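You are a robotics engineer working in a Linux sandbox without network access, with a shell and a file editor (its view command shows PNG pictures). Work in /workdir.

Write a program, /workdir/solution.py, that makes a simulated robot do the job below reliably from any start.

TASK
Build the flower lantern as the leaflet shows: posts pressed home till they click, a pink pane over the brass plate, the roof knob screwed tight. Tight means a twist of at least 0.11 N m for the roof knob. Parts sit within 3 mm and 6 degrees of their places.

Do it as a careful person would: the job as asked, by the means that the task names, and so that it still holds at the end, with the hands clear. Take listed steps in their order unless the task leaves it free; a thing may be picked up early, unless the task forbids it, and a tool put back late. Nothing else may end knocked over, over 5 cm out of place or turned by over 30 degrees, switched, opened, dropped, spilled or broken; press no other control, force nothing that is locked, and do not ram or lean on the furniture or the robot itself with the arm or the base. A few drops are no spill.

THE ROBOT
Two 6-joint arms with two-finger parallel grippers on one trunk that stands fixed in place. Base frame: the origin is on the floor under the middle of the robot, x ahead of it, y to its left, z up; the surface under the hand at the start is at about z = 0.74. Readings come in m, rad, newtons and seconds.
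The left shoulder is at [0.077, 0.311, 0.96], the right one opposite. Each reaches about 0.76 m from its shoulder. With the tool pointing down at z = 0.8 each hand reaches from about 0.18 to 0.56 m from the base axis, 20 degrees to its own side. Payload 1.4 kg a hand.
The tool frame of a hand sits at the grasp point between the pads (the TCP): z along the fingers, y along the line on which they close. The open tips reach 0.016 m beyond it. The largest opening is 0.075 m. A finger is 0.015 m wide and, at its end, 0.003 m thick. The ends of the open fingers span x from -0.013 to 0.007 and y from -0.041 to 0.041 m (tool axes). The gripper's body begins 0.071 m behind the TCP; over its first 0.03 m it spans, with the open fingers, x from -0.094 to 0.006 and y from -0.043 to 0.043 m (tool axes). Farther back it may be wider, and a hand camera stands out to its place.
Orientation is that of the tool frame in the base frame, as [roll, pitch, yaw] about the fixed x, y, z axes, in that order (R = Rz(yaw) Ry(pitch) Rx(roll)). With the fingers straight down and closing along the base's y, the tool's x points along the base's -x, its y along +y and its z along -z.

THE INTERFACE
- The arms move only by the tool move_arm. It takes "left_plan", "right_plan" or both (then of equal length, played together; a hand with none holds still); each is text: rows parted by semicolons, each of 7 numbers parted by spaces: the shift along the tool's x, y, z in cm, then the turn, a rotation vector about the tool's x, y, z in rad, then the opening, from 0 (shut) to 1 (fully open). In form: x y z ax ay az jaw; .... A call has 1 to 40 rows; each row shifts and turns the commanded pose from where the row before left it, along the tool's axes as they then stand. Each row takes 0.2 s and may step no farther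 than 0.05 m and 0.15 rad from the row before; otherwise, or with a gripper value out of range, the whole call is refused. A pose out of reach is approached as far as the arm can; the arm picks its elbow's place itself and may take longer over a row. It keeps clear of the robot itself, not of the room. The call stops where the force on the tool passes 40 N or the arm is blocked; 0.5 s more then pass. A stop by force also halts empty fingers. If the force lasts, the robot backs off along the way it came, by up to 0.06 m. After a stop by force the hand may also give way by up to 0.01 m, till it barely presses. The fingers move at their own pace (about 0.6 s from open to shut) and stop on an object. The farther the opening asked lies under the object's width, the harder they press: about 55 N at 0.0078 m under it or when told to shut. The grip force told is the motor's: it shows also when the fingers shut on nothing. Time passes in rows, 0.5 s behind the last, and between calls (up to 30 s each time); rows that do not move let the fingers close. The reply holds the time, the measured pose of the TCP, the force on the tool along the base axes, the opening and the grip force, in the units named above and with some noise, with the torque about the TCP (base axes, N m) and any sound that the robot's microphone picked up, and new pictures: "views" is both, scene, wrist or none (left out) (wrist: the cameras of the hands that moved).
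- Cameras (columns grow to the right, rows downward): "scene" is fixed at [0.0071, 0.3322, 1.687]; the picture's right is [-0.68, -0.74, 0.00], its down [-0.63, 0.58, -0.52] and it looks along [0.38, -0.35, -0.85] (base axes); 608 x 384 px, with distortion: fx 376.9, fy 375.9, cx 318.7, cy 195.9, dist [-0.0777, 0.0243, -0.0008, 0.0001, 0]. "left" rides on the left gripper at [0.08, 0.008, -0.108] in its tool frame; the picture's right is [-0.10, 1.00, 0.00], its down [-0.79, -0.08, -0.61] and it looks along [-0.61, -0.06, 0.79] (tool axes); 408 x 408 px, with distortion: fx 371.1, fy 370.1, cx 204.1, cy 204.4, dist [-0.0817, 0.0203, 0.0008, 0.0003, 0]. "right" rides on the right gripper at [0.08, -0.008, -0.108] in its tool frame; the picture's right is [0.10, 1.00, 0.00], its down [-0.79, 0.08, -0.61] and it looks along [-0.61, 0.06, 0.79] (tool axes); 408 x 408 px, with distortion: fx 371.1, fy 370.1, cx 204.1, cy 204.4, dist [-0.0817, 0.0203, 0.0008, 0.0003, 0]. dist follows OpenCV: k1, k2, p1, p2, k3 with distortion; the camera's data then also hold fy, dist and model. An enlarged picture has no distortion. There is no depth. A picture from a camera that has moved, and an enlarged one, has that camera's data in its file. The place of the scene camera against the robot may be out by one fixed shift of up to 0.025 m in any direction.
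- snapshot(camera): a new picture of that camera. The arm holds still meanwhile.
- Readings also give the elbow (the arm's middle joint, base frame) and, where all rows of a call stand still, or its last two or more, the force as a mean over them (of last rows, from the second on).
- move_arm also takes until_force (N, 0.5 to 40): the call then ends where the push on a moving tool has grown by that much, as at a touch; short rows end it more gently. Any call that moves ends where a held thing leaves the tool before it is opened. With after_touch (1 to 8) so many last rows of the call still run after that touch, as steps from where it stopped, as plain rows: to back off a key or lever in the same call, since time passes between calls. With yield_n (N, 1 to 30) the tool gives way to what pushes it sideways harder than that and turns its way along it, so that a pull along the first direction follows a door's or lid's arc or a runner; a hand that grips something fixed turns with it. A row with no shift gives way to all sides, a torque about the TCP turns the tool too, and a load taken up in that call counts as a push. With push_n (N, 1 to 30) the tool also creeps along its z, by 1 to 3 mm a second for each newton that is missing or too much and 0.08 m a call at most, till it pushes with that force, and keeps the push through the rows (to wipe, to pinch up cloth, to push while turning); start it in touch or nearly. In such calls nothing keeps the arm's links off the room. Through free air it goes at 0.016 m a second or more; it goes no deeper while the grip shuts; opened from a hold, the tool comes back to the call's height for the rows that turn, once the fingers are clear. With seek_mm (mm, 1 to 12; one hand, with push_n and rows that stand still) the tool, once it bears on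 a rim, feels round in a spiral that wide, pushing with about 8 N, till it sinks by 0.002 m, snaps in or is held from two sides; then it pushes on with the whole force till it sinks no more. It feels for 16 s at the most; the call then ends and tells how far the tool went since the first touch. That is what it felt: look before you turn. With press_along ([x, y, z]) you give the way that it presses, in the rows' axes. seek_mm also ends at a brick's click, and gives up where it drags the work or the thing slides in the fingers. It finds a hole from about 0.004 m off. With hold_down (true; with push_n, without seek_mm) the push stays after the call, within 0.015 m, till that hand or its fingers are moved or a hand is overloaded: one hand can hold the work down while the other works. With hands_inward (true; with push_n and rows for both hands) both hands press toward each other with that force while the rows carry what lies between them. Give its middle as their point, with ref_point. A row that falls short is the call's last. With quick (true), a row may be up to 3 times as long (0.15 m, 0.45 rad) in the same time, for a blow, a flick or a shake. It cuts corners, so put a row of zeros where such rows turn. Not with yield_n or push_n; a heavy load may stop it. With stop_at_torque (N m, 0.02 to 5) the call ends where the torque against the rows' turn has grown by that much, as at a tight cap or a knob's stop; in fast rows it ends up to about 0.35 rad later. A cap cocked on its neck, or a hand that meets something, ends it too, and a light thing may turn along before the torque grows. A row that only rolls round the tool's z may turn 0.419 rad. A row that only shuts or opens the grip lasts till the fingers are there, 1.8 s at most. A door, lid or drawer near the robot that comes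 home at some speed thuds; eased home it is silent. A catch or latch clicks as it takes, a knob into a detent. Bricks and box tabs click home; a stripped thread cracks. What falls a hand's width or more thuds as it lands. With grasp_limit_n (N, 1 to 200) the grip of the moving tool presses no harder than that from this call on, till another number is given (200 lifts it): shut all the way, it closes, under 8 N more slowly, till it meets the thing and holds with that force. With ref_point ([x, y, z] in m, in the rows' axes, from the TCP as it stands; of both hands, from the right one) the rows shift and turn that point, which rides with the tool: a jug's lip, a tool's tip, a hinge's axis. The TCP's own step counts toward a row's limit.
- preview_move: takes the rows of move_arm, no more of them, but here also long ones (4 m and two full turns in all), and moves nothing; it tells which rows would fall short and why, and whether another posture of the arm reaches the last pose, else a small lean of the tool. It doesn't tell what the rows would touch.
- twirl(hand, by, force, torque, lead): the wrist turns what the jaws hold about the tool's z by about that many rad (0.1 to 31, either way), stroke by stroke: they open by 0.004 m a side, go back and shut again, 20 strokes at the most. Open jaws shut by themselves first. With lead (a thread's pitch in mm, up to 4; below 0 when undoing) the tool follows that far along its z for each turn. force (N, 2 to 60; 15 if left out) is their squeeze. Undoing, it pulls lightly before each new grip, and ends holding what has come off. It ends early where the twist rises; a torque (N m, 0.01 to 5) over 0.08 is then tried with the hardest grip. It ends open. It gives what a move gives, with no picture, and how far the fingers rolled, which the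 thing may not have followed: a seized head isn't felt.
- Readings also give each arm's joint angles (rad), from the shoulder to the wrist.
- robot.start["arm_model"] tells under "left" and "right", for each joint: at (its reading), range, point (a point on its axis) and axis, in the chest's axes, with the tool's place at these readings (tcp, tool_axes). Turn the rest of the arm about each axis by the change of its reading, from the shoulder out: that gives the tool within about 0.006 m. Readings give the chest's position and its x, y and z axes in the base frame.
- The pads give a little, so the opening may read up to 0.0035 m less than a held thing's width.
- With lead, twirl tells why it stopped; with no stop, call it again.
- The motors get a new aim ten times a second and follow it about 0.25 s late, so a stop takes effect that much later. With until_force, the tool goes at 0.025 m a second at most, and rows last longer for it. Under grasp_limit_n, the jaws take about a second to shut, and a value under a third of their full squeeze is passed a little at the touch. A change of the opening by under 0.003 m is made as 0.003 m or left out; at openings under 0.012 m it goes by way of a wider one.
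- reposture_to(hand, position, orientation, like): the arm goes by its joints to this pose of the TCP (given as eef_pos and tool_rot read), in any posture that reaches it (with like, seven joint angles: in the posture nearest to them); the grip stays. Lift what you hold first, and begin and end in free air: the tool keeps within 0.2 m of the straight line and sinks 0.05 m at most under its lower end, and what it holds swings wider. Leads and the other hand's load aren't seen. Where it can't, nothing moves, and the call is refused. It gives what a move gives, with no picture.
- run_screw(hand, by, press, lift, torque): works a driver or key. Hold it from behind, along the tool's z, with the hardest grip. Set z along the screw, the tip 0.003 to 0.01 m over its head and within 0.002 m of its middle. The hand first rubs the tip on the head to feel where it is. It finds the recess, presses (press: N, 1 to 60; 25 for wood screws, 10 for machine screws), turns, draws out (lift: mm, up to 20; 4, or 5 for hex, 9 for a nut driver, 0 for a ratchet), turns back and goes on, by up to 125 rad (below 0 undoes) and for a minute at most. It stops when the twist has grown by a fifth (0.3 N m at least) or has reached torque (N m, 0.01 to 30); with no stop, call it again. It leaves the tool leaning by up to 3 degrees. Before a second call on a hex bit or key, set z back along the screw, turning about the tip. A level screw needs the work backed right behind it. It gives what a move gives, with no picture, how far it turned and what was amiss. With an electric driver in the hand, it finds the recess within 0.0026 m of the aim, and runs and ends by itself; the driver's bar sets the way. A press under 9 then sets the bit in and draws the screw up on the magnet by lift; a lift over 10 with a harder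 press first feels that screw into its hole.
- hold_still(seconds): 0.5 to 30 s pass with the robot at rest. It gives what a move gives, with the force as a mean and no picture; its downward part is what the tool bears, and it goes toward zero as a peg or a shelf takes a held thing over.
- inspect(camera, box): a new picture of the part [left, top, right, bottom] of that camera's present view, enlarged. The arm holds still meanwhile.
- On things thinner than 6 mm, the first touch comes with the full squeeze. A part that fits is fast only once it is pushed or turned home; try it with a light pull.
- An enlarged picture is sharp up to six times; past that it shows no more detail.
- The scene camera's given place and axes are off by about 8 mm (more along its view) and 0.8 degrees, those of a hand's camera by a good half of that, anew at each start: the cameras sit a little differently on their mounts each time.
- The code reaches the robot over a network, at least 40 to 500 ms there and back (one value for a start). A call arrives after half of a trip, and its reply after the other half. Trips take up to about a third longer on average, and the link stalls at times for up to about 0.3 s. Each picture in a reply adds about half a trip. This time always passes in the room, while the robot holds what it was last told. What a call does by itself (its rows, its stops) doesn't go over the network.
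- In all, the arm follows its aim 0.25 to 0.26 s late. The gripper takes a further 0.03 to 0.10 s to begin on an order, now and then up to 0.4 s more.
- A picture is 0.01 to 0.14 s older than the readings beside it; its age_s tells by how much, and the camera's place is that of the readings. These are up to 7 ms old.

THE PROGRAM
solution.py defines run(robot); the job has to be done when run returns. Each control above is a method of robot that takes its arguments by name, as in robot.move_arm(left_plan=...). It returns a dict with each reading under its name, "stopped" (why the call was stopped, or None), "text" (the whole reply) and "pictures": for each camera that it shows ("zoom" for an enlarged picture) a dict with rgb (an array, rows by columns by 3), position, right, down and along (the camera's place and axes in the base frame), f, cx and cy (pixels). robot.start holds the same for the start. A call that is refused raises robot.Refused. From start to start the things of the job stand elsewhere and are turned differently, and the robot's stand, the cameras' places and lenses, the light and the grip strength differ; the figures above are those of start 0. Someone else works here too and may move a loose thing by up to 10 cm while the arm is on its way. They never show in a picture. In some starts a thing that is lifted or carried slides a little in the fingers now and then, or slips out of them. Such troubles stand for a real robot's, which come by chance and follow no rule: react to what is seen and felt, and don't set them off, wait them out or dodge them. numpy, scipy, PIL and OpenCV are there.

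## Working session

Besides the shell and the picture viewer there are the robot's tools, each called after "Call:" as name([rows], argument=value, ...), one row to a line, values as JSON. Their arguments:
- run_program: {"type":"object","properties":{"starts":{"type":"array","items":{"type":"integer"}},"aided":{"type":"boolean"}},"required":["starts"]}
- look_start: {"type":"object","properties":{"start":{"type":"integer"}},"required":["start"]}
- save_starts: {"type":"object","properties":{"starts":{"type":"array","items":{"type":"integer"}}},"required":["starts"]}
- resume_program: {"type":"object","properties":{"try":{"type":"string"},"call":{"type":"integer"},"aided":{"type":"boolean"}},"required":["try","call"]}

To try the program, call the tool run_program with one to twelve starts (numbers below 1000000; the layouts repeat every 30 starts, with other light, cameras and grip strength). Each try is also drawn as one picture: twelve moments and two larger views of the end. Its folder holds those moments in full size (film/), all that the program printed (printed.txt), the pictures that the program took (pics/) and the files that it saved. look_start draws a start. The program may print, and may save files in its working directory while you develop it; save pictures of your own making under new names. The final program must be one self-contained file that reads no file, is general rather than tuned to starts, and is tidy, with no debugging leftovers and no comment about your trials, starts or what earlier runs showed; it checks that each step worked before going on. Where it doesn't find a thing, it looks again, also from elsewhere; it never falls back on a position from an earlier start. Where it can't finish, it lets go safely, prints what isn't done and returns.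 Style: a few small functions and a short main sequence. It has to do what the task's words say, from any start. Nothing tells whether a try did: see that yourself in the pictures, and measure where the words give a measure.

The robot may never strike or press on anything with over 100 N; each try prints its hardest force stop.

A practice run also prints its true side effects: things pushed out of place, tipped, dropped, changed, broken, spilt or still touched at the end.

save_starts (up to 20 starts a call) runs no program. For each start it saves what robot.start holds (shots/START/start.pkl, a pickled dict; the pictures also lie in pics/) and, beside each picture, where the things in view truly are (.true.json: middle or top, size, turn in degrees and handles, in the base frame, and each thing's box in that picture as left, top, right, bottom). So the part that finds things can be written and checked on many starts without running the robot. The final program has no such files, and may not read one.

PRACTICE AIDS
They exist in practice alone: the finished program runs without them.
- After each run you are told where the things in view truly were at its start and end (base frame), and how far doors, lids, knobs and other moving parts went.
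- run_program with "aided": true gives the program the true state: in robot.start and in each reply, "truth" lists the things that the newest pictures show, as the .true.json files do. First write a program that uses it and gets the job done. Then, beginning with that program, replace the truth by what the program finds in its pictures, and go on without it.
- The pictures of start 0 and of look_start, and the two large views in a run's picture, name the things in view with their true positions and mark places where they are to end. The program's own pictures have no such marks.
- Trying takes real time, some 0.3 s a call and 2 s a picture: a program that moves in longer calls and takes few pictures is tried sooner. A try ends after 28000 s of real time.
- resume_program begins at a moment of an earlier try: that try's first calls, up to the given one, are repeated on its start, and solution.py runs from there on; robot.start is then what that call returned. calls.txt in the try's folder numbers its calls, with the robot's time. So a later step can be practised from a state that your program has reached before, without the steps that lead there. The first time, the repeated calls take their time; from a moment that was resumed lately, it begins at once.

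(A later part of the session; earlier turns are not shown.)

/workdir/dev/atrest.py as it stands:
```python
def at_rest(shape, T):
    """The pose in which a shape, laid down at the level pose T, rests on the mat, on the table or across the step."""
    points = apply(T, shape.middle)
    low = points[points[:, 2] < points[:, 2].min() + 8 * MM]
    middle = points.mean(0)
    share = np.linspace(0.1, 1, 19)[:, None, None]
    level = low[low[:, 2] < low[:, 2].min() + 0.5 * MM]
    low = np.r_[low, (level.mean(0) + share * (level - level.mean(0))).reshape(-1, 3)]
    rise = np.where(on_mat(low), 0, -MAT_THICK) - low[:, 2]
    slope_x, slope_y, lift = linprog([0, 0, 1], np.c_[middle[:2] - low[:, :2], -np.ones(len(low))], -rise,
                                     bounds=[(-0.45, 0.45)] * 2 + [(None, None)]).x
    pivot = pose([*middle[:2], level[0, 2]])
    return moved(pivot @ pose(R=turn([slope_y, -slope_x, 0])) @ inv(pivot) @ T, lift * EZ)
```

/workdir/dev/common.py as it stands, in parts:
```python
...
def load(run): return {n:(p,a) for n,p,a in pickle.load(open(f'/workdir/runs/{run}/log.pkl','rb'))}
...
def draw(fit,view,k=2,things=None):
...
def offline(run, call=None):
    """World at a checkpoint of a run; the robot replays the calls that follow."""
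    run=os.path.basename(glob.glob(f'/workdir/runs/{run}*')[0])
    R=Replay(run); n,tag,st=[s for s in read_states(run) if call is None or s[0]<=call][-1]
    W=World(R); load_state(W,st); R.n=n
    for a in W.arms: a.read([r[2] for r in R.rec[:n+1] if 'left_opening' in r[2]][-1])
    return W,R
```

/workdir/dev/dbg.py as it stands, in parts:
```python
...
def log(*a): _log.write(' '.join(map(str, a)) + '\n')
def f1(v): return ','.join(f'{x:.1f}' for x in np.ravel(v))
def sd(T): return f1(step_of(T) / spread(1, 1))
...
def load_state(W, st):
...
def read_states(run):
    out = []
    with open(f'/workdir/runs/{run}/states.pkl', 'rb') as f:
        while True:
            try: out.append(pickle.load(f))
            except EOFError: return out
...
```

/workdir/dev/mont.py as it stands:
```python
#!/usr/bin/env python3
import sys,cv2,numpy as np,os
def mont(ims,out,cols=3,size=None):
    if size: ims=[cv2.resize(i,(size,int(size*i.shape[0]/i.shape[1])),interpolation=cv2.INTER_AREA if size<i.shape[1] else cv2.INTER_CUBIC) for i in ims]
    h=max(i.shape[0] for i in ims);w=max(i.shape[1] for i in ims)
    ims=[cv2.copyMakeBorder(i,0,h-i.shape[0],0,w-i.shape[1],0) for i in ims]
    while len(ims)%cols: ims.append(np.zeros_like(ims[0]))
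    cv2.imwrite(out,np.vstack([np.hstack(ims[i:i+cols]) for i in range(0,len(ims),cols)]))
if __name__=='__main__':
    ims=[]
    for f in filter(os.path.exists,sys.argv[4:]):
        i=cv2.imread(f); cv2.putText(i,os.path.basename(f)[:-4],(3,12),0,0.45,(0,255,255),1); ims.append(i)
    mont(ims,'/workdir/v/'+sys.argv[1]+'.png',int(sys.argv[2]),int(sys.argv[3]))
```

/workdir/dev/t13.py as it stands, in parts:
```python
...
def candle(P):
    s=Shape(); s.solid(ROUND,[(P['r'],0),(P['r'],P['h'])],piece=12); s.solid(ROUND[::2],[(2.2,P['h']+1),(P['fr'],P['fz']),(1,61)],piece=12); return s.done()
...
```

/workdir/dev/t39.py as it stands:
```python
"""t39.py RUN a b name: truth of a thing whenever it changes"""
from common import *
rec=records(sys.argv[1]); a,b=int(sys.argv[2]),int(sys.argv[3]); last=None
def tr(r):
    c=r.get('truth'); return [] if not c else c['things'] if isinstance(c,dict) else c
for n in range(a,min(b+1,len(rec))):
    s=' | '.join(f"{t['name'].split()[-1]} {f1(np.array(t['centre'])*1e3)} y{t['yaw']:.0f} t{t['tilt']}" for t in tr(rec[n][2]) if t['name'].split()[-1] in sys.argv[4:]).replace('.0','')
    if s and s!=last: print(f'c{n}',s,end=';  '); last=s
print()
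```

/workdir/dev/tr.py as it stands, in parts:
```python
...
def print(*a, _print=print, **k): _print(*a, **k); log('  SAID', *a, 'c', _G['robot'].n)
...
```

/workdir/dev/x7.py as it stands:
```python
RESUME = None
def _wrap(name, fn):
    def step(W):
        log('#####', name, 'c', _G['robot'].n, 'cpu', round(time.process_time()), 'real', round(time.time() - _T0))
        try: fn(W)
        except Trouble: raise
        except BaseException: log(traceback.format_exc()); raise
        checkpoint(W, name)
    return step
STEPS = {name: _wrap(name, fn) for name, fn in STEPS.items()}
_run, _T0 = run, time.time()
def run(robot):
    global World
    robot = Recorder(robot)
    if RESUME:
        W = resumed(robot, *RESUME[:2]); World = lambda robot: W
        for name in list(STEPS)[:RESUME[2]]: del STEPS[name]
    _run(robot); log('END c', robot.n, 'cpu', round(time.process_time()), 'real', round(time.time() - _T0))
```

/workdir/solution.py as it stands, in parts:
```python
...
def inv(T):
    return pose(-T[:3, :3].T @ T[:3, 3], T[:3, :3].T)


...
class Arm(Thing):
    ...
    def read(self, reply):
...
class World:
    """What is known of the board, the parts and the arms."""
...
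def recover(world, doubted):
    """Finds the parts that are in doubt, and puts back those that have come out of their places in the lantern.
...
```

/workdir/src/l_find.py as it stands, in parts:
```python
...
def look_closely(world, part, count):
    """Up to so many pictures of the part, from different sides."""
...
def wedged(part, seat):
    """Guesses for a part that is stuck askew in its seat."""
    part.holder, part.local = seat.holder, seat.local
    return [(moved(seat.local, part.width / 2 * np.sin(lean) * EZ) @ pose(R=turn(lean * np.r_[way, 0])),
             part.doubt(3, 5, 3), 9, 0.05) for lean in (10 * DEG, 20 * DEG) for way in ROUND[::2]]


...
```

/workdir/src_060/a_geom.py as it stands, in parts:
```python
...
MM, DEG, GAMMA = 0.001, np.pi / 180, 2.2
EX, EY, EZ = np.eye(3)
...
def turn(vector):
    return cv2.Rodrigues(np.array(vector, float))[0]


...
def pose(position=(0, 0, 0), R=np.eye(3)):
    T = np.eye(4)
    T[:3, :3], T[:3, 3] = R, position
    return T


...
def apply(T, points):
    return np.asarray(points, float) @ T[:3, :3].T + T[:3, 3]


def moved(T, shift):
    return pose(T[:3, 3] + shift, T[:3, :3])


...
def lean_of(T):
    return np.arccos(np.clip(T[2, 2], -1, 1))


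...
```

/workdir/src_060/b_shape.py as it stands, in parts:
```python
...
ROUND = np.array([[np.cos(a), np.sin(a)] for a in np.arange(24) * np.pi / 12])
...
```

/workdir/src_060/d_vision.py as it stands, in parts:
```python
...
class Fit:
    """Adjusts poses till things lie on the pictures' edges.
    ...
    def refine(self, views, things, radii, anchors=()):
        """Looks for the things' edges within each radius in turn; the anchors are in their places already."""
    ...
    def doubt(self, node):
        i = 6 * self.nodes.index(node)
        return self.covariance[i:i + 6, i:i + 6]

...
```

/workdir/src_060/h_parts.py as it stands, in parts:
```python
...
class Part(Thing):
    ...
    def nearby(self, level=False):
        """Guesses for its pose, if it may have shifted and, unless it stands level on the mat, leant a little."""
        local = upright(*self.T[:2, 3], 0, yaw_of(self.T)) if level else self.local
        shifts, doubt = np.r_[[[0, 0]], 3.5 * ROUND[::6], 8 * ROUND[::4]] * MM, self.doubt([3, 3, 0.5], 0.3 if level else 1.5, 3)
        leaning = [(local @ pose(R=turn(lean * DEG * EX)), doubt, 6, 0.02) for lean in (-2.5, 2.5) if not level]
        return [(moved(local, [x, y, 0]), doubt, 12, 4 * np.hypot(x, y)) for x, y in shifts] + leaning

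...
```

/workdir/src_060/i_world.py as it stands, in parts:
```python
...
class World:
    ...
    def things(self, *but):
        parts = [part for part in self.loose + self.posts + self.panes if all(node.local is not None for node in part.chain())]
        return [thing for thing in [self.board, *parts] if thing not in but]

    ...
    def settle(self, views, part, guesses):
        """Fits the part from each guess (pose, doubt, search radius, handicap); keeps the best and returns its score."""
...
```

```bash
cd /workdir/dev; ./sm 061_start518 | head -30; python3 t39.py 061_start518 120 175 candle cup base | tr ';' '\n' | cut -c1-150; ./around 061_start518 "slipped" 6 32 | cut -c1-170
```

```text
#finding c0 
  located base lead 1.00 1.00 14 .1,0,11.8 lean .1 yaw 0
  located roof lead .50 1.20 14 -139.0,-296.9,31.2 lean .1 yaw -32.8
  located roof lead .51 1.21 17 -138.9,-297.0,31.0 lean .1 yaw -32.8
  located frame lead .81 1.51 17 -152.1,279.0,5.3 lean .5 yaw -46.1
  located frame lead .80 1.50 20 -152.1,279.1,5.5 lean 0 yaw -46.2
  located candle lead .62 .42 20 16.8,223.9,22.1 lean .2 yaw 0
  located cup lead .77 .29 20 -116.0,12.1,9.4 lean .8 yaw 0
  located knob lead 1.03 .44 20 -165.0,80.0,13.5 lean .3 yaw 0
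#cup c50 [r10.0] cup;[l30.0] cand;
#setting c145 [r10.0]
    c153 {} stopped in row 2 (right hand): the held thing left the tool
  SAID Trying again, as the base slipped out of the fingers. c 153
  FIND ['base'] c 153
  located base lead 1.00 1.00 3 -1.7,-.9,11.8 lean .4 yaw -1.5
#setting c161 
  FIND ['candle', 'cup'] c 161
  located cup lead 1.00 1.00 3 on base -1.0,-.7,33.9 lean .6 yaw -16.2
  located candle lead 1.00 1.00 6 on cup -.5,-.7,49.8 lean .6 yaw -46.7 cup; cand;[r10.0] base;
#posts c191 [l*30.0][r10.0] post;[r15.0](snap)[l30.0](snap) post;[l30.0] post;[r15.0](snap)[l20.0] post;[r15.0](snap)
#panes c384 [r10.0] pane;[r10.0] pane;[r10.0] pane;[r10.0] pane;
#frame c571 [l30.0] fram;[r10.0] roof;
#knob c626 [r0]
    c727 {'stop_at_torque': .14} stopped in row 16 (right hand): the torque grew by the amount asked
    c736 {'stop_at_torque': .21} stopped in row 8 (right hand): the torque grew by the amount asked
  SAID The lantern is built. c 740
END c 742 cpu 332 real 1780
c120 cup 493,-49,782 y-11 t0 | candle 494,-50,825 y-39 t0 | base 493,-50,763 y-90 t0
  c122 cup 493,-49,782 y-11 t0 | candle 493,-49,822 y-39 t0 | base 493,-50,763 y-90 t0
  c126 cup 493,-49,782 y-11 t0 | candle 493,-49,823 y-39 t0 | base 493,-50,763 y-90 t0
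  c127 cup 493,-49,782 y-11 t0 | candle 493,-49,824 y-39 t0 | base 493,-50,763 y-90 t0
  c128 cup 493,-49,782 y-11 t0 | candle 493,-50,825 y-39 t0 | base 493,-50,763 y-90 t0
  c129 cup 493,-49,782 y-11 t0 | candle 493,-49,824 y-39 t0 | base 493,-50,763 y-90 t0
  c133 cup 493,-49,782 y-11 t0 | candle 493,-50,824 y-39 t0 | base 493,-50,763 y-90 t0
  c136 cup 493,-50,782 y-11 t0 | candle 494,-50,813 y-39 t0 | base 493,-50,763 y-90 t0
  c137 cup 493,-50,782 y-11 t0 | candle 494,-50,807 y-39 t1 | base 493,-50,763 y-90 t0
  c139 cup 494,-50,782 y-11 t0 | candle 494,-50,807 y-39 t1 | base 493,-50,763 y-90 t0
  c143 cup 494,-50,782 y-11 t0 | candle 495,-51,806 y-39 t0 | base 493,-50,763 y-90 t0
  c146 cup 494,-50,782 y-11 t0 | candle 495,-51,806 y-39 t0
  c147 cup 494,-50,782 y-11 t0 | candle 495,-51,806 y-39 t0 | base 493,-50,763 y-90 t0
  c151 cup 494,-50,782 y-11 t0 | candle 495,-50,807 y-39 t0 | base 493,-50,763 y-90 t0
  c153 cup 492,-51,782 y-13 t0 | candle 492,-51,807 y-41 t0 | base 491,-51,763 y-91 t0
  c154 cup 492,-51,782 y-13 t0 | candle 493,-51,806 y-41 t0 | base 491,-51,763 y-91 t0
  
== base c 145 t 280.5
  chose right  tilt 10.0 -1.6,0,42.5 headings -.1,0
  n0147 pick r board 78/84  0,-.5,0,0,0,.1
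  settled base .77 -.1,.1,-.1,-.1,-.1,0
  n0151 pick r board 17/18  1.3,.9,.2,0,.2,-.2
    c153 move_arm {} stopped in row 2 (right hand): the held thing left the tool; the commanded pose is now the measured one
  SAID Trying again, as the base slipped out of the fingers. c 153
  FIND ['base'] c 153
  settled base .40 -2.8,-.8,-.3,0,0,-.9
  settled base .85 -1.7,-1.0,-.2,-.3,-.2,-1.5
  located base lead 1.00 1.00 3 on None -1.7,-.9,11.8 lean .4 yaw -1.5
##### setting the base near c 161 cpu 251 real 622
  FIND ['candle', 'cup'] c 161
  settled cup .93 .1,.3,0,.1,-.4,0
  located cup lead 1.00 1.00 3 on base -1.0,-.7,33.9 lean .6 yaw -16.2
  settled candle .74 -.3,-.1,-.1,-.5,.2,0
  located candle lead 1.00 1.00 6 on cup -.5,-.7,49.8 lean .6 yaw -46.7
== cup c 173 t 340.6
  FINAL cup .8,.3,.1,.1,-.4,0
== candle c 173 t 340.6
  FINAL candle .5,.2,-.1,-.5,.1,0
== base c 173 t 340.6
  chose right  tilt 10.0 -1.6,0,42.5 headings -1.5,0
  n0174 pick r board 92/97  -.2,-.1,-.2,0,0,0
  settled base .78 .1,0,-.2,.1,0,0
  n0180 pick r board 15/18  0,.1,0,0,0,0
  picked True .0554 0,-.1,.2,-.1,-.2,-.3
  n0185 watch r board 61/66  .3,-.3,0,.1,0,-.1 | base 71/91 0,0,0,0,0,0
  pushed 5 -.1,-.2,-.7,0,-.1,-.2 -1.2,1.2,4.7
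  sunk -.1,-.2,-.7,0,-.1,-.2 -1.2,1.2,4.7
  n0191 release r board 179/191  .1,-.6,0,0,.1,0 | base 115/140 -.5,.5,0,0,0,.1
  settled base .83 0,0,-.1,0,.1,0
  FINAL base -.6,.6,0,-.1,0,-.1
##### posts c 191 cpu 257 real 679
== post c 191 t 366.0
  chose left REST tilt 30.0 -4.5,0,73.4 headings 0,0
  n0193 pick l board 84/86  -.3,.2,-.2,-.1,-.1,0
  settled post .91 -.5,0,.1,.1,.1,.1
  n0199 pick l board 69/72  -.2,.2,-.2,0,0,0
```

```bash
cd /workdir/dev; ./sm 061_start511 | tail -12;  ./sm 061_start514 | tail -14; diff -r ../src ../src_060
```

```text
  located cup lead .38 .25 23 113.5,27.1,8.0 lean 18.7 yaw .2
  located knob lead .95 .42 23 -180.0,8.2,13.7 lean 1.5 yaw 0
#cup c57 [r*50.0][l30.0] cup;[r10.0] cand;
#setting c137 [l10.0][r10.0] base;
#posts c174 [l30.0] post;[r15.0](snap)[l20.0] post;[r15.0](snap)[l20.0] post;[r15.0](snap)[l10.0] post;[r15.0](snap)
#panes c354 [r10.0] pane;[r10.0] pane;[r10.0] pane;[r10.0] pane;
#frame c515 [r10.0] fram;[r10.0] roof;
#knob c561 [l*0][r0]
    c682 {'stop_at_torque': .14} stopped in row 15 (right hand): the torque grew by the amount asked
    c689 {'stop_at_torque': .21} stopped in row 10 (right hand): the torque grew by the amount asked
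  SAID The lantern is built. c 693
END c 695 cpu 550 real 2072
  located candle lead .46 .46 20 10.6,356.1,21.9 lean 1.8 yaw 0
  located cup lead .77 .29 20 -135.7,71.0,8.8 lean 1.7 yaw 0
  located knob lead .71 .21 20 -211.0,-125.9,6.1 lean 1.7 yaw 0
  located knob lead .82 .27 23 -211.1,-126.1,5.5 lean .4 yaw 0
#cup c57 [l20.0] cup;[l20.0] cand;
#setting c112 [r10.0][r10.0][r20.0] base;
#posts c165 [l*20.0][r20.0] post;[r15.0](snap)[l20.0] post;[r15.0](snap)[l30.0] post;[r15.0](snap)[l10.0] post;[r15.0](snap)
#panes c362 [r10.0] pane;[r10.0] pane;[r10.0] pane;[r10.0] pane;
#frame c566 [l20.0] fram;[r10.0] roof;
#knob c628 [r0][r0]
    c735 {'stop_at_torque': .14} stopped in row 18 (right hand): the torque grew by the amount asked
    c742 {'stop_at_torque': .21} stopped in row 7 (right hand): the torque grew by the amount asked
  SAID The lantern is built. c 746
END c 748 cpu 356 real 2011
diff -r ../src/l_find.py ../src_060/l_find.py
137,143d136
< def wedged(part, seat):
<     """Guesses for a part that is stuck askew in its seat."""
<     part.holder, part.local = seat.holder, seat.local
<     return [(moved(seat.local, part.width / 2 * np.sin(lean) * EZ) @ pose(R=turn(lean * np.r_[way, 0])),
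<              part.doubt(3, 5, 3), 9, 0.05) for lean in (10 * DEG, 20 * DEG) for way in ROUND[::2]]
< 
< 
163,164d155
<         if part.fitted:
<             weigh(0.5, wedged(part, seat), seat.holder)
diff -r ../src/m_handle.py ../src_060/m_handle.py
169,170d168
<     if seat.depth and not part.clicked and offset(part, seat)[1] > max(4 * MM, seat.depth - 2 * seat.bite):
<         raise lift_out(world, arm, seat, "stuck in the mouth of its place")
diff -r ../src/n_job.py ../src_060/n_job.py
20,21d19
<     if world.base.found_again:  # a fall or a push may have upset what it bears
<         recover(world, {world.cup, world.candle})
```

```bash
cd /workdir/dev; cat build.py; cat > x8.py <<'E'
def resumed(robot, run, call):
    """the world of a traced run of the same start, put into the moment of a clean one"""
    now = robot.start
    with open(f'/workdir/runs/{run}/rec.pkl', 'rb') as f: recs = [pickle.load(f) for _ in range(call + 1)]
    st = recs[0][2]
    robot.f.seek(0); robot.f.truncate(); pickle.dump(recs[0], robot.f)
    st = {**st, 'pictures': {c: {**p, 'rgb': cv2.imdecode(p['rgb'], 1)} for c, p in st['pictures'].items()}}
    robot.start = st
    W = World(robot); load_state(W, [s for n, t, s in read_states(run) if n == call][-1])
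    for a in W.arms: a.read(recs[call][2])
    arm = W.arms[1]; rel = inv(arm.T) @ W.base.T
    for a in W.arms: a.read(now)
    W.base.local = arm.T @ rel
    log('believed', sd(W.base.T))
    recover(W, {W.base})
    for name in list(STEPS)[3:]: del STEPS[name]
    return W
E
./build.py dbg.py tr.py x7.py x8.py "RESUME=('061_start518',153,2)"; tail -5 ../solution.py
```

```text
#!/usr/bin/env python3
"""build.py [extra files | python lines...]: src/*.py (+extras) -> solution.py"""
import sys,glob,ast
s=''.join(open(f).read() for f in sorted(glob.glob('/workdir/src/*.py')))+''.join(open('/workdir/dev/'+a).read() if a.endswith('.py') else a+'\n' for a in sys.argv[1:])
ast.parse(s); open('/workdir/solution.py','w').write(s)
    log('believed', sd(W.base.T))
    recover(W, {W.base})
    for name in list(STEPS)[3:]: del STEPS[name]
    return W
RESUME=('061_start518',153,2)
```

Call:
resume_program(try="060_start518", call=132, aided=true)

```text
start 518: the program ran to its end; ended at 1495 s after 344 calls; force stops 0; side effects: none; picture: runs/062_start518/film.png
truly, at the start (base frame, m): candle cup middle [0.377, -0.038, 0.758], turned 8.0 degrees; battery candle middle [0.51, 0.174, 0.778], turned 6.0 degrees; flower pane middle [0.536, -0.202, 0.797], turned 0.0 degrees; flower pane middle [0.536, -0.262, 0.797], turned 0.0 degrees; flower pane middle [0.536, -0.382, 0.797], turned 0.0 degrees; flower pane middle [0.536, -0.322, 0.797], turned 0.0 degrees; top frame middle [0.341, 0.229, 0.753], turned 44.0 degrees; lantern roof middle [0.354, -0.347, 0.783], turned 147.0 degrees; lantern post middle [0.553, 0.28, 0.807], turned -90.0 degrees; lantern post middle [0.553, 0.22, 0.807], turned -90.0 degrees; lantern post middle [0.553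, 0.16, 0.807], turned -90.0 degrees; lantern post middle [0.553, 0.1, 0.807], turned -90.0 degrees; roof knob middle [0.328, 0.03, 0.762], turned 11.0 degrees; lantern base middle [0.493, -0.05, 0.763], turned -90.0 degrees; work board middle [0.448, -0.05, 0.753], turned -90.0 degrees
truly, at the end (base frame, m): candle cup middle [0.369, -0.155, 0.782], turned -7.0 degrees; battery candle middle [0.368, -0.155, 0.806], turned -71.0 degrees; flower pane middle [0.536, -0.202, 0.797], turned 0.0 degrees; flower pane middle [0.536, -0.262, 0.797], turned 0.0 degrees; flower pane middle [0.536, -0.382, 0.797], turned 0.0 degrees; flower pane middle [0.536, -0.322, 0.797], turned 0.0 degrees; top frame middle [0.341, 0.229, 0.753], turned 44.0 degrees; lantern roof middle [0.354, -0.347, 0.783], turned 147.0 degrees; lantern post middle [0.553, 0.28, 0.807], turned -90.0 degrees; lantern post middle [0.559, 0.22, 0.808], turned -90.0 degrees; lantern post middle [0.553, 0.16, 0.807], turned -91.0 degrees; lantern post middle [0.553, 0.1, 0.807], turned -90.0 degrees; roof knob middle [0.328, 0.03, 0.762], turned 11.0 degrees; lantern base middle [0.368, -0.155, 0.763], turned -90.0 degrees
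Trying again, as the cup is not where it was put.
The lantern is built.
```

```bash
cd /workdir/dev; grep -v "^  settled\|^  n0" ../runs/062_start518/log.txt | cut -c1-190 | head -90; python3 t39.py 062_start518 1 220 candle cup base | tr ';' '\n' | cut -c1-130 | awk 'NR%3==1' | head -50
```

```text
believed -122.2,-106.0,32.1,-1.0,-0.8,-0.2
  FIND ['base'] c 0
  located base lead 0.18 1.19 3 on None -125.9,-109.7,11.7 lean 0.1 yaw -8.7
  located base lead 0.04 1.19 6 on None -125.9,-109.6,11.7 lean 0.1 yaw -8.7
  located base lead 0.49 1.24 20 on None -125.9,-109.6,11.8 lean 0.1 yaw -8.7
  located base lead 0.48 1.23 23 on None -125.9,-109.6,11.8 lean 0.1 yaw -8.7
##### setting the base near c 50 cpu 171 real 444
  FIND ['cup', 'candle'] c 50
  located cup lead 0.02 0.12 3 on None 125.5,-474.9,13.9 lean 90.6 yaw -143.2
  located cup lead 0.20 0.20 6 on base -125.6,-105.2,34.1 lean 0.3 yaw -23.4
  located candle lead 0.26 0.18 9 on None 132.0,-265.2,9.7 lean 90.7 yaw -121.0
  located candle lead 0.00 0.00 12 on cup -132.2,-107.0,59.1 lean 23.3 yaw -52.1
  located cup lead 0.13 0.20 26 on base -125.8,-106.9,37.6 lean 2.4 yaw -0.0
  located cup lead 0.14 0.20 29 on base -127.2,-106.4,36.0 lean 8.1 yaw 0.0
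  located candle lead 0.18 0.18 29 on cup -131.7,-106.4,59.6 lean 26.7 yaw -23.3
  located candle lead 0.16 0.16 32 on cup -131.7,-106.4,59.6 lean 26.8 yaw -23.3
  located cup lead 0.20 0.22 41 on base -127.6,-106.1,37.7 lean 6.5 yaw -0.0
  located cup lead 0.19 0.20 44 on base -127.5,-106.3,36.4 lean 8.5 yaw -0.0
  located candle lead 0.05 0.05 44 on cup -132.1,-106.8,59.2 lean 23.9 yaw -1.4
  located candle lead 0.09 0.09 47 on cup -132.1,-106.8,59.3 lean 24.0 yaw -1.4
== cup c 148 t 901.4
  chose right  tilt 10.0 -1.5,-0.4,25.0 headings 14.7,21.3
  picked True 0.0434 -0.7,-0.0,0.1,0.3,-0.1,0.0
  aligned -0.0,-0.3,8.3,0.1,0.1,0.0 -2.5,-2.4,-1.4
  pushed 5 -0.0,-0.2,1.6,0.1,0.2,0.0 0.5,0.1,1.0
  pushed 5 -0.4,-0.2,1.1,0.0,0.3,0.0 -2.1,-0.6,6.3
  entered -0.5,0.3,1.4,0.1,0.2,-0.0 -2.1,-0.6,6.3
  sunk -0.5,0.3,1.4,0.1,0.2,-0.0 -2.1,-0.6,6.3
  SAID Trying again, as the cup is not where it was put. c 172
  FIND ['cup', 'candle'] c 172
  located cup lead 0.20 0.12 3 on None 122.4,-470.1,13.9 lean 90.6 yaw -143.7
  located cup lead 0.17 0.17 6 on base -126.1,-109.7,36.6 lean 1.1 yaw -0.0
  located candle lead 0.28 0.05 9 on None 131.8,-265.5,9.5 lean 91.2 yaw -120.8
  located candle lead 0.03 0.10 12 on None -218.9,332.2,9.8 lean 89.6 yaw 10.9
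  located cup lead 0.25 0.22 26 on base -127.1,-109.5,36.6 lean 1.7 yaw -0.0
  located cup lead 0.25 0.23 29 on base -125.8,-109.3,36.7 lean 2.5 yaw -0.0
  located candle lead 0.05 0.05 29 on cup -132.8,-109.5,57.5 lean 33.0 yaw -0.7
  located candle lead 0.10 0.10 32 on cup -132.8,-109.4,57.6 lean 33.1 yaw -0.7
  located candle lead 0.15 0.15 41 on cup -132.8,-109.4,57.6 lean 33.1 yaw -0.7
  located candle lead 0.18 0.18 44 on cup -132.8,-109.4,57.6 lean 33.2 yaw -0.6
== cup c 266 t 1354.4
  FINAL cup 0.3,0.6,2.9,1.7,-1.9,0.0
== candle c 266 t 1354.4
  chose right  tilt 10.0 -1.4,-0.8,38.0 headings 24.9,30.0
  picked True 0.0349 0.4,-0.1,1.0,-0.1,0.7,-0.3
  SHIFTED 1.6,0.7,-0.5,0.1,-0.2,-0.0
  aligned 0.7,0.7,18.5,0.0,-0.1,0.0 -3.9,-0.5,-0.9
  pushed 5 -0.0,0.5,11.4,0.1,0.1,0.0 -0.9,0.1,2.1
  pushed 5 0.1,1.1,3.9,0.1,0.1,0.0 -0.2,0.0,2.2
  pushed 5 -0.3,0.6,-0.2,0.1,0.1,0.0 -3.2,-0.2,6.3
  entered 0.4,0.5,-0.3,0.1,-0.0,-0.0 -3.2,-0.2,6.3
  sunk 0.4,0.5,-0.3,0.1,-0.0,-0.0 -3.2,-0.2,6.3
  FINAL candle -2.6,-1.1,0.2,0.0,-0.0,-0.0
##### setting the base near c 288 cpu 3545 real 4456
  FIND ['cup', 'candle'] c 288
  located cup lead 1.00 1.00 3 on base -125.3,-108.8,36.3 lean 6.0 yaw -0.0
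  located candle lead 1.00 1.00 6 on cup -127.8,-110.4,52.1 lean 5.8 yaw -0.0
== cup c 302 t 1437.3
  chose right  tilt 10.0 -1.4,-0.8,25.0 headings 30.0,21.3
  picked True 0.0427 0.2,0.0,0.6,-0.1,0.2,0.2
  aligned 0.3,-0.1,8.1,-0.1,-0.0,-0.0 1.1,1.0,-0.7
  pushed 5 0.3,0.3,0.7,-0.1,-0.0,-0.0 -0.4,-0.2,0.0
  pushed 5 0.1,0.4,0.2,-0.1,-0.1,0.0 0.4,-0.3,6.5
  entered 0.3,0.1,0.7,0.0,-0.0,0.0 0.4,-0.3,6.5
  sunk 0.3,0.1,0.7,0.0,-0.0,0.0 0.4,-0.3,6.5
  FINAL cup 0.7,0.3,-0.0,0.0,0.0,-0.0
== candle c 327 t 1467.2
  FINAL candle -1.0,-0.9,-0.0,-1.0,-0.4,-0.0
== base c 327 t 1467.2
  chose right  tilt 10.0 -1.6,-0.0,42.5 headings -8.7,-0.0
  picked True 0.0554 -0.6,0.1,0.3,0.2,0.1,0.4
  pushed 5 -0.4,-1.2,0.0,0.1,0.1,0.4 0.4,-1.1,4.7
  sunk -0.4,-1.2,0.0,0.1,0.1,0.4 0.4,-1.1,4.7
  FINAL base 0.2,-2.3,-0.0,-0.0,0.0,0.0
  SAID The lantern is built. c 342
END c 344 cpu 3555 real 4563
c1 cup 368,-153,786 y-15 t13 | candle 357,-157,815 y-82 t27 | base 367,-160,763 y-99 t0
  c158 cup 369,-156,801 y-8 t9 | candle 356,-158,829 y-76 t34 | base 367,-160,763 y-99 t0
  c162 cup 370,-159,792 y-8 t9 | candle 356,-160,820 y-75 t34 | base 367,-160,763 y-99 t0
  
```

```bash
cd /workdir/dev; cat > t88.py <<'E'
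from common import *
W,R=offline('062_start518',50); print(R.n)
def tr(r):
    c=r.get('truth'); return [] if not c else c['things'] if isinstance(c,dict) else c
t=time.time(); views=look_closely(W,W.cup,3); print(R.n,time.time()-t)
pickle.dump(1,open('/tmp/x','wb'))
def show(tag,p,s): print(tag,p.name,'%.2f'%s,f1(apply(p.T,p.centre)/MM),'lean',f1(lean_of(p.T)/DEG),'dir',f1(np.arctan2(p.T[1,2],p.T[0,2])/DEG))
def askew(part,seat,leans):
    mid=apply(part.local,part.centre); out=[]
    for lean in np.array(leans)*DEG:
        for way in ROUND[::2]:
            T=pose(R=turn(lean*np.r_[way,0]))
            out.append((moved(T,np.r_[mid[:2]-apply(T,part.centre)[:2],seat.local[2,3]+part.width/2*np.sin(lean)]),part.doubt(3,5,3),9,0.05))
    return out
ims=[]
for rep in range(2):
  for part in (W.cup,W.candle):
    seat=part.seat; part.holder,part.local=seat.holder,seat.local
    guesses = [(moved(seat.local, rise * EZ), part.doubt(2, 2, 3), 6, 0) for rise in np.arange(0, seat.depth + MM, 4 * MM)]
    keep=W.candle.T
    s=W.settle(views,part,guesses+part.nearby()); show('plain',part,s); b=part.local
    s=W.settle(views,part,wedged(part,seat)); show('wedged',part,s)
    part.local=b; s=W.settle(views,part,askew(part,seat,(12,24))); show('askew',part,s)
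    s=W.settle(views,part,askew(part,seat,(12,24))); show('askew2',part,s)
for v in views: ims.append(draw(Fit({W.cup:W.cup.doubt(.01,.01,.01)},W.things()).refine([v],[W.cup,W.candle],(2.5,)),v,3)[0:700,250:950])
mont(ims,'/workdir/v/a.png',3,600)
print([(t['name'],t['centre'],t.get('tilt'),t.get('up')) for t in tr(R.rec[R.n][2]) if 'cand' in t['name']])
E
python3 t88.py
```

```text
50
56 0.7261536121368408
plain cup 0.49 -125.3,-105.0,33.9 lean 0.1 dir 166.0
wedged cup 0.36 -126.1,-108.7,37.9 lean 8.4 dir 127.4
askew cup 0.64 -125.5,-103.1,38.1 lean 13.0 dir -95.4
askew2 cup 0.66 -125.8,-103.1,38.0 lean 13.0 dir -90.1
plain candle 0.28 -125.7,-109.9,68.8 lean 12.9 dir -99.8
wedged candle 0.57 -131.8,-106.1,59.5 lean 26.5 dir -171.7
askew candle 0.24 -124.0,-107.7,60.8 lean 21.5 dir -16.1
askew2 candle 0.24 -123.3,-107.2,59.8 lean 24.5 dir -11.8
plain cup 0.52 -125.1,-105.1,33.9 lean 0.1 dir -125.2
wedged cup 0.36 -127.1,-107.9,38.5 lean 11.4 dir 41.0
askew cup 0.66 -125.7,-103.1,38.0 lean 12.9 dir -93.7
askew2 cup 0.68 -125.9,-103.1,38.0 lean 12.8 dir -90.4
plain candle 0.29 -125.7,-109.9,68.8 lean 12.8 dir -99.8
wedged candle 0.57 -131.8,-106.1,59.5 lean 26.5 dir -171.8
askew candle 0.23 -123.5,-108.6,59.9 lean 27.7 dir -29.7
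askew2 candle 0.27 -122.8,-108.5,58.4 lean 30.3 dir -30.5
[('candle cup', [0.368, -0.153, 0.786], 13, None), ('battery candle', [0.357, -0.157, 0.815], 27, None)]
```

View /workdir/v/a.png

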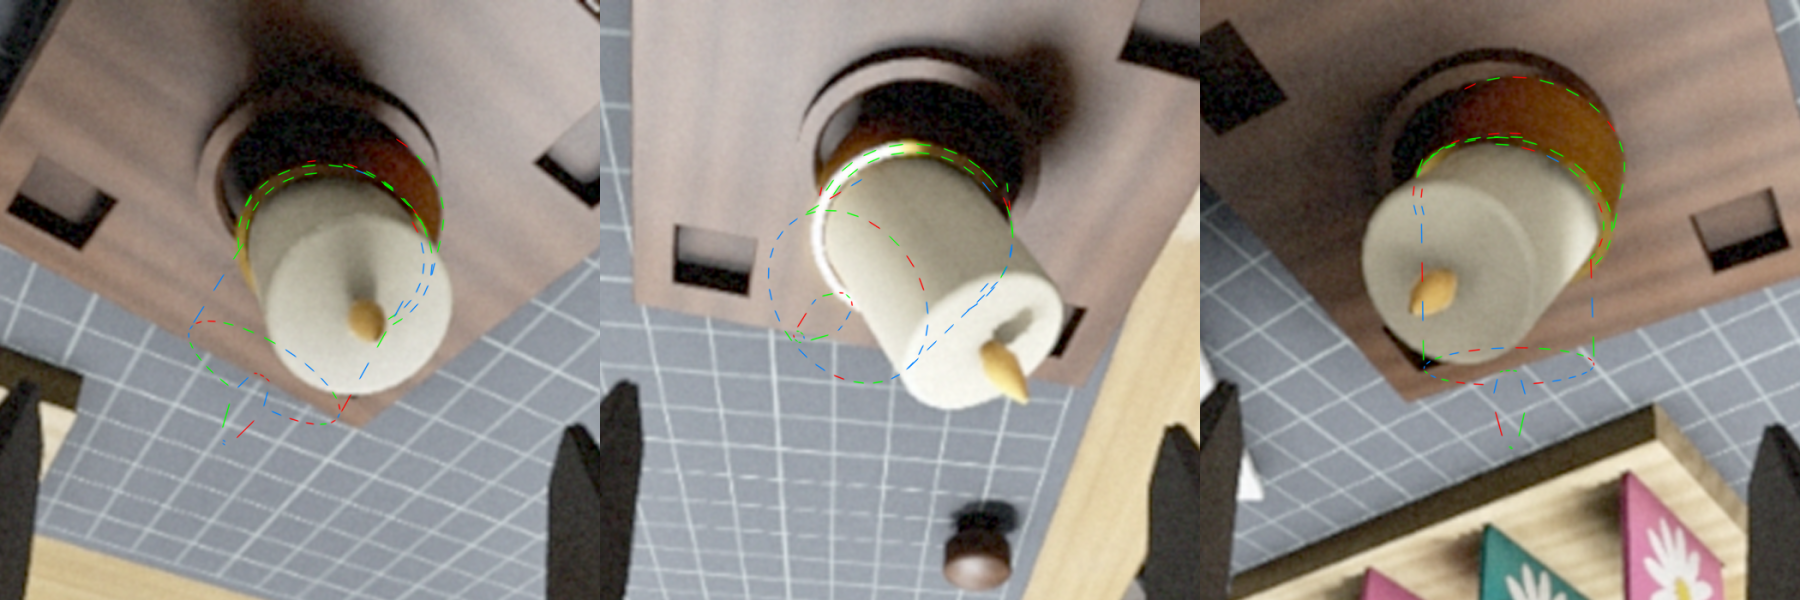

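```bash
cd /workdir; ls; wc -l src/*.py; diff -r src src_060; cat dev/t88.py
```

```text
dev
pics
runs
shots
solution.py
solution_052.py
solution_060.py
src
src_036
src_044
src_048
src_049
src_050
src_051
src_052
src_053
src_055
src_058
src_060
start0
v
   94 src/a_geom.py
  130 src/b_shape.py
  151 src/c_kit.py
  196 src/d_vision.py
   68 src/e_grid.py
  110 src/f_chain.py
  134 src/g_arm.py
  104 src/h_parts.py
  110 src/i_world.py
  212 src/k_plan.py
  227 src/l_find.py
  385 src/m_handle.py
   86 src/n_job.py
 2007 total
diff -r src/l_find.py src_060/l_find.py
137,143d136
< def wedged(part, seat):
<     """Guesses for a part that is stuck askew in its seat."""
<     part.holder, part.local = seat.holder, seat.local
<     return [(moved(seat.local, part.width / 2 * np.sin(lean) * EZ) @ pose(R=turn(lean * np.r_[way, 0])),
<              part.doubt(3, 5, 3), 9, 0.05) for lean in (10 * DEG, 20 * DEG) for way in ROUND[::2]]
< 
< 
163,164d155
<         if part.fitted:
<             weigh(0.5, wedged(part, seat), seat.holder)
diff -r src/m_handle.py src_060/m_handle.py
169,170d168
<     if seat.depth and not part.clicked and offset(part, seat)[1] > max(4 * MM, seat.depth - 2 * seat.bite):
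<         raise lift_out(world, arm, seat, "stuck in the mouth of its place")
diff -r src/n_job.py src_060/n_job.py
20,21d19
<     if world.base.found_again:  # a fall or a push may have upset what it bears
<         recover(world, {world.cup, world.candle})
from common import *
W,R=offline('062_start518',50); print(R.n)
def tr(r):
    c=r.get('truth'); return [] if not c else c['things'] if isinstance(c,dict) else c
t=time.time(); views=look_closely(W,W.cup,3); print(R.n,time.time()-t)
pickle.dump(1,open('/tmp/x','wb'))
def show(tag,p,s): print(tag,p.name,'%.2f'%s,f1(apply(p.T,p.centre)/MM),'lean',f1(lean_of(p.T)/DEG),'dir',f1(np.arctan2(p.T[1,2],p.T[0,2])/DEG))
def askew(part,seat,leans):
    mid=apply(part.local,part.centre); out=[]
    for lean in np.array(leans)*DEG:
        for way in ROUND[::2]:
            T=pose(R=turn(lean*np.r_[way,0]))
            out.append((moved(T,np.r_[mid[:2]-apply(T,part.centre)[:2],seat.local[2,3]+part.width/2*np.sin(lean)]),part.doubt(3,5,3),9,0.05))
    return out
ims=[]
for rep in range(2):
  for part in (W.cup,W.candle):
    seat=part.seat; part.holder,part.local=seat.holder,seat.local
    guesses = [(moved(seat.local, rise * EZ), part.doubt(2, 2, 3), 6, 0) for rise in np.arange(0, seat.depth + MM, 4 * MM)]
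    keep=W.candle.T
    s=W.settle(views,part,guesses+part.nearby()); show('plain',part,s); b=part.local
    s=W.settle(views,part,wedged(part,seat)); show('wedged',part,s)
    part.local=b; s=W.settle(views,part,askew(part,seat,(12,24))); show('askew',part,s)
    s=W.settle(views,part,askew(part,seat,(12,24))); show('askew2',part,s)
for v in views: ims.append(draw(Fit({W.cup:W.cup.doubt(.01,.01,.01)},W.things()).refine([v],[W.cup,W.candle],(2.5,)),v,3)[0:700,250:950])
mont(ims,'/workdir/v/a.png',3,600)
print([(t['name'],t['centre'],t.get('tilt'),t.get('up')) for t in tr(R.rec[R.n][2]) if 'cand' in t['name']])
```

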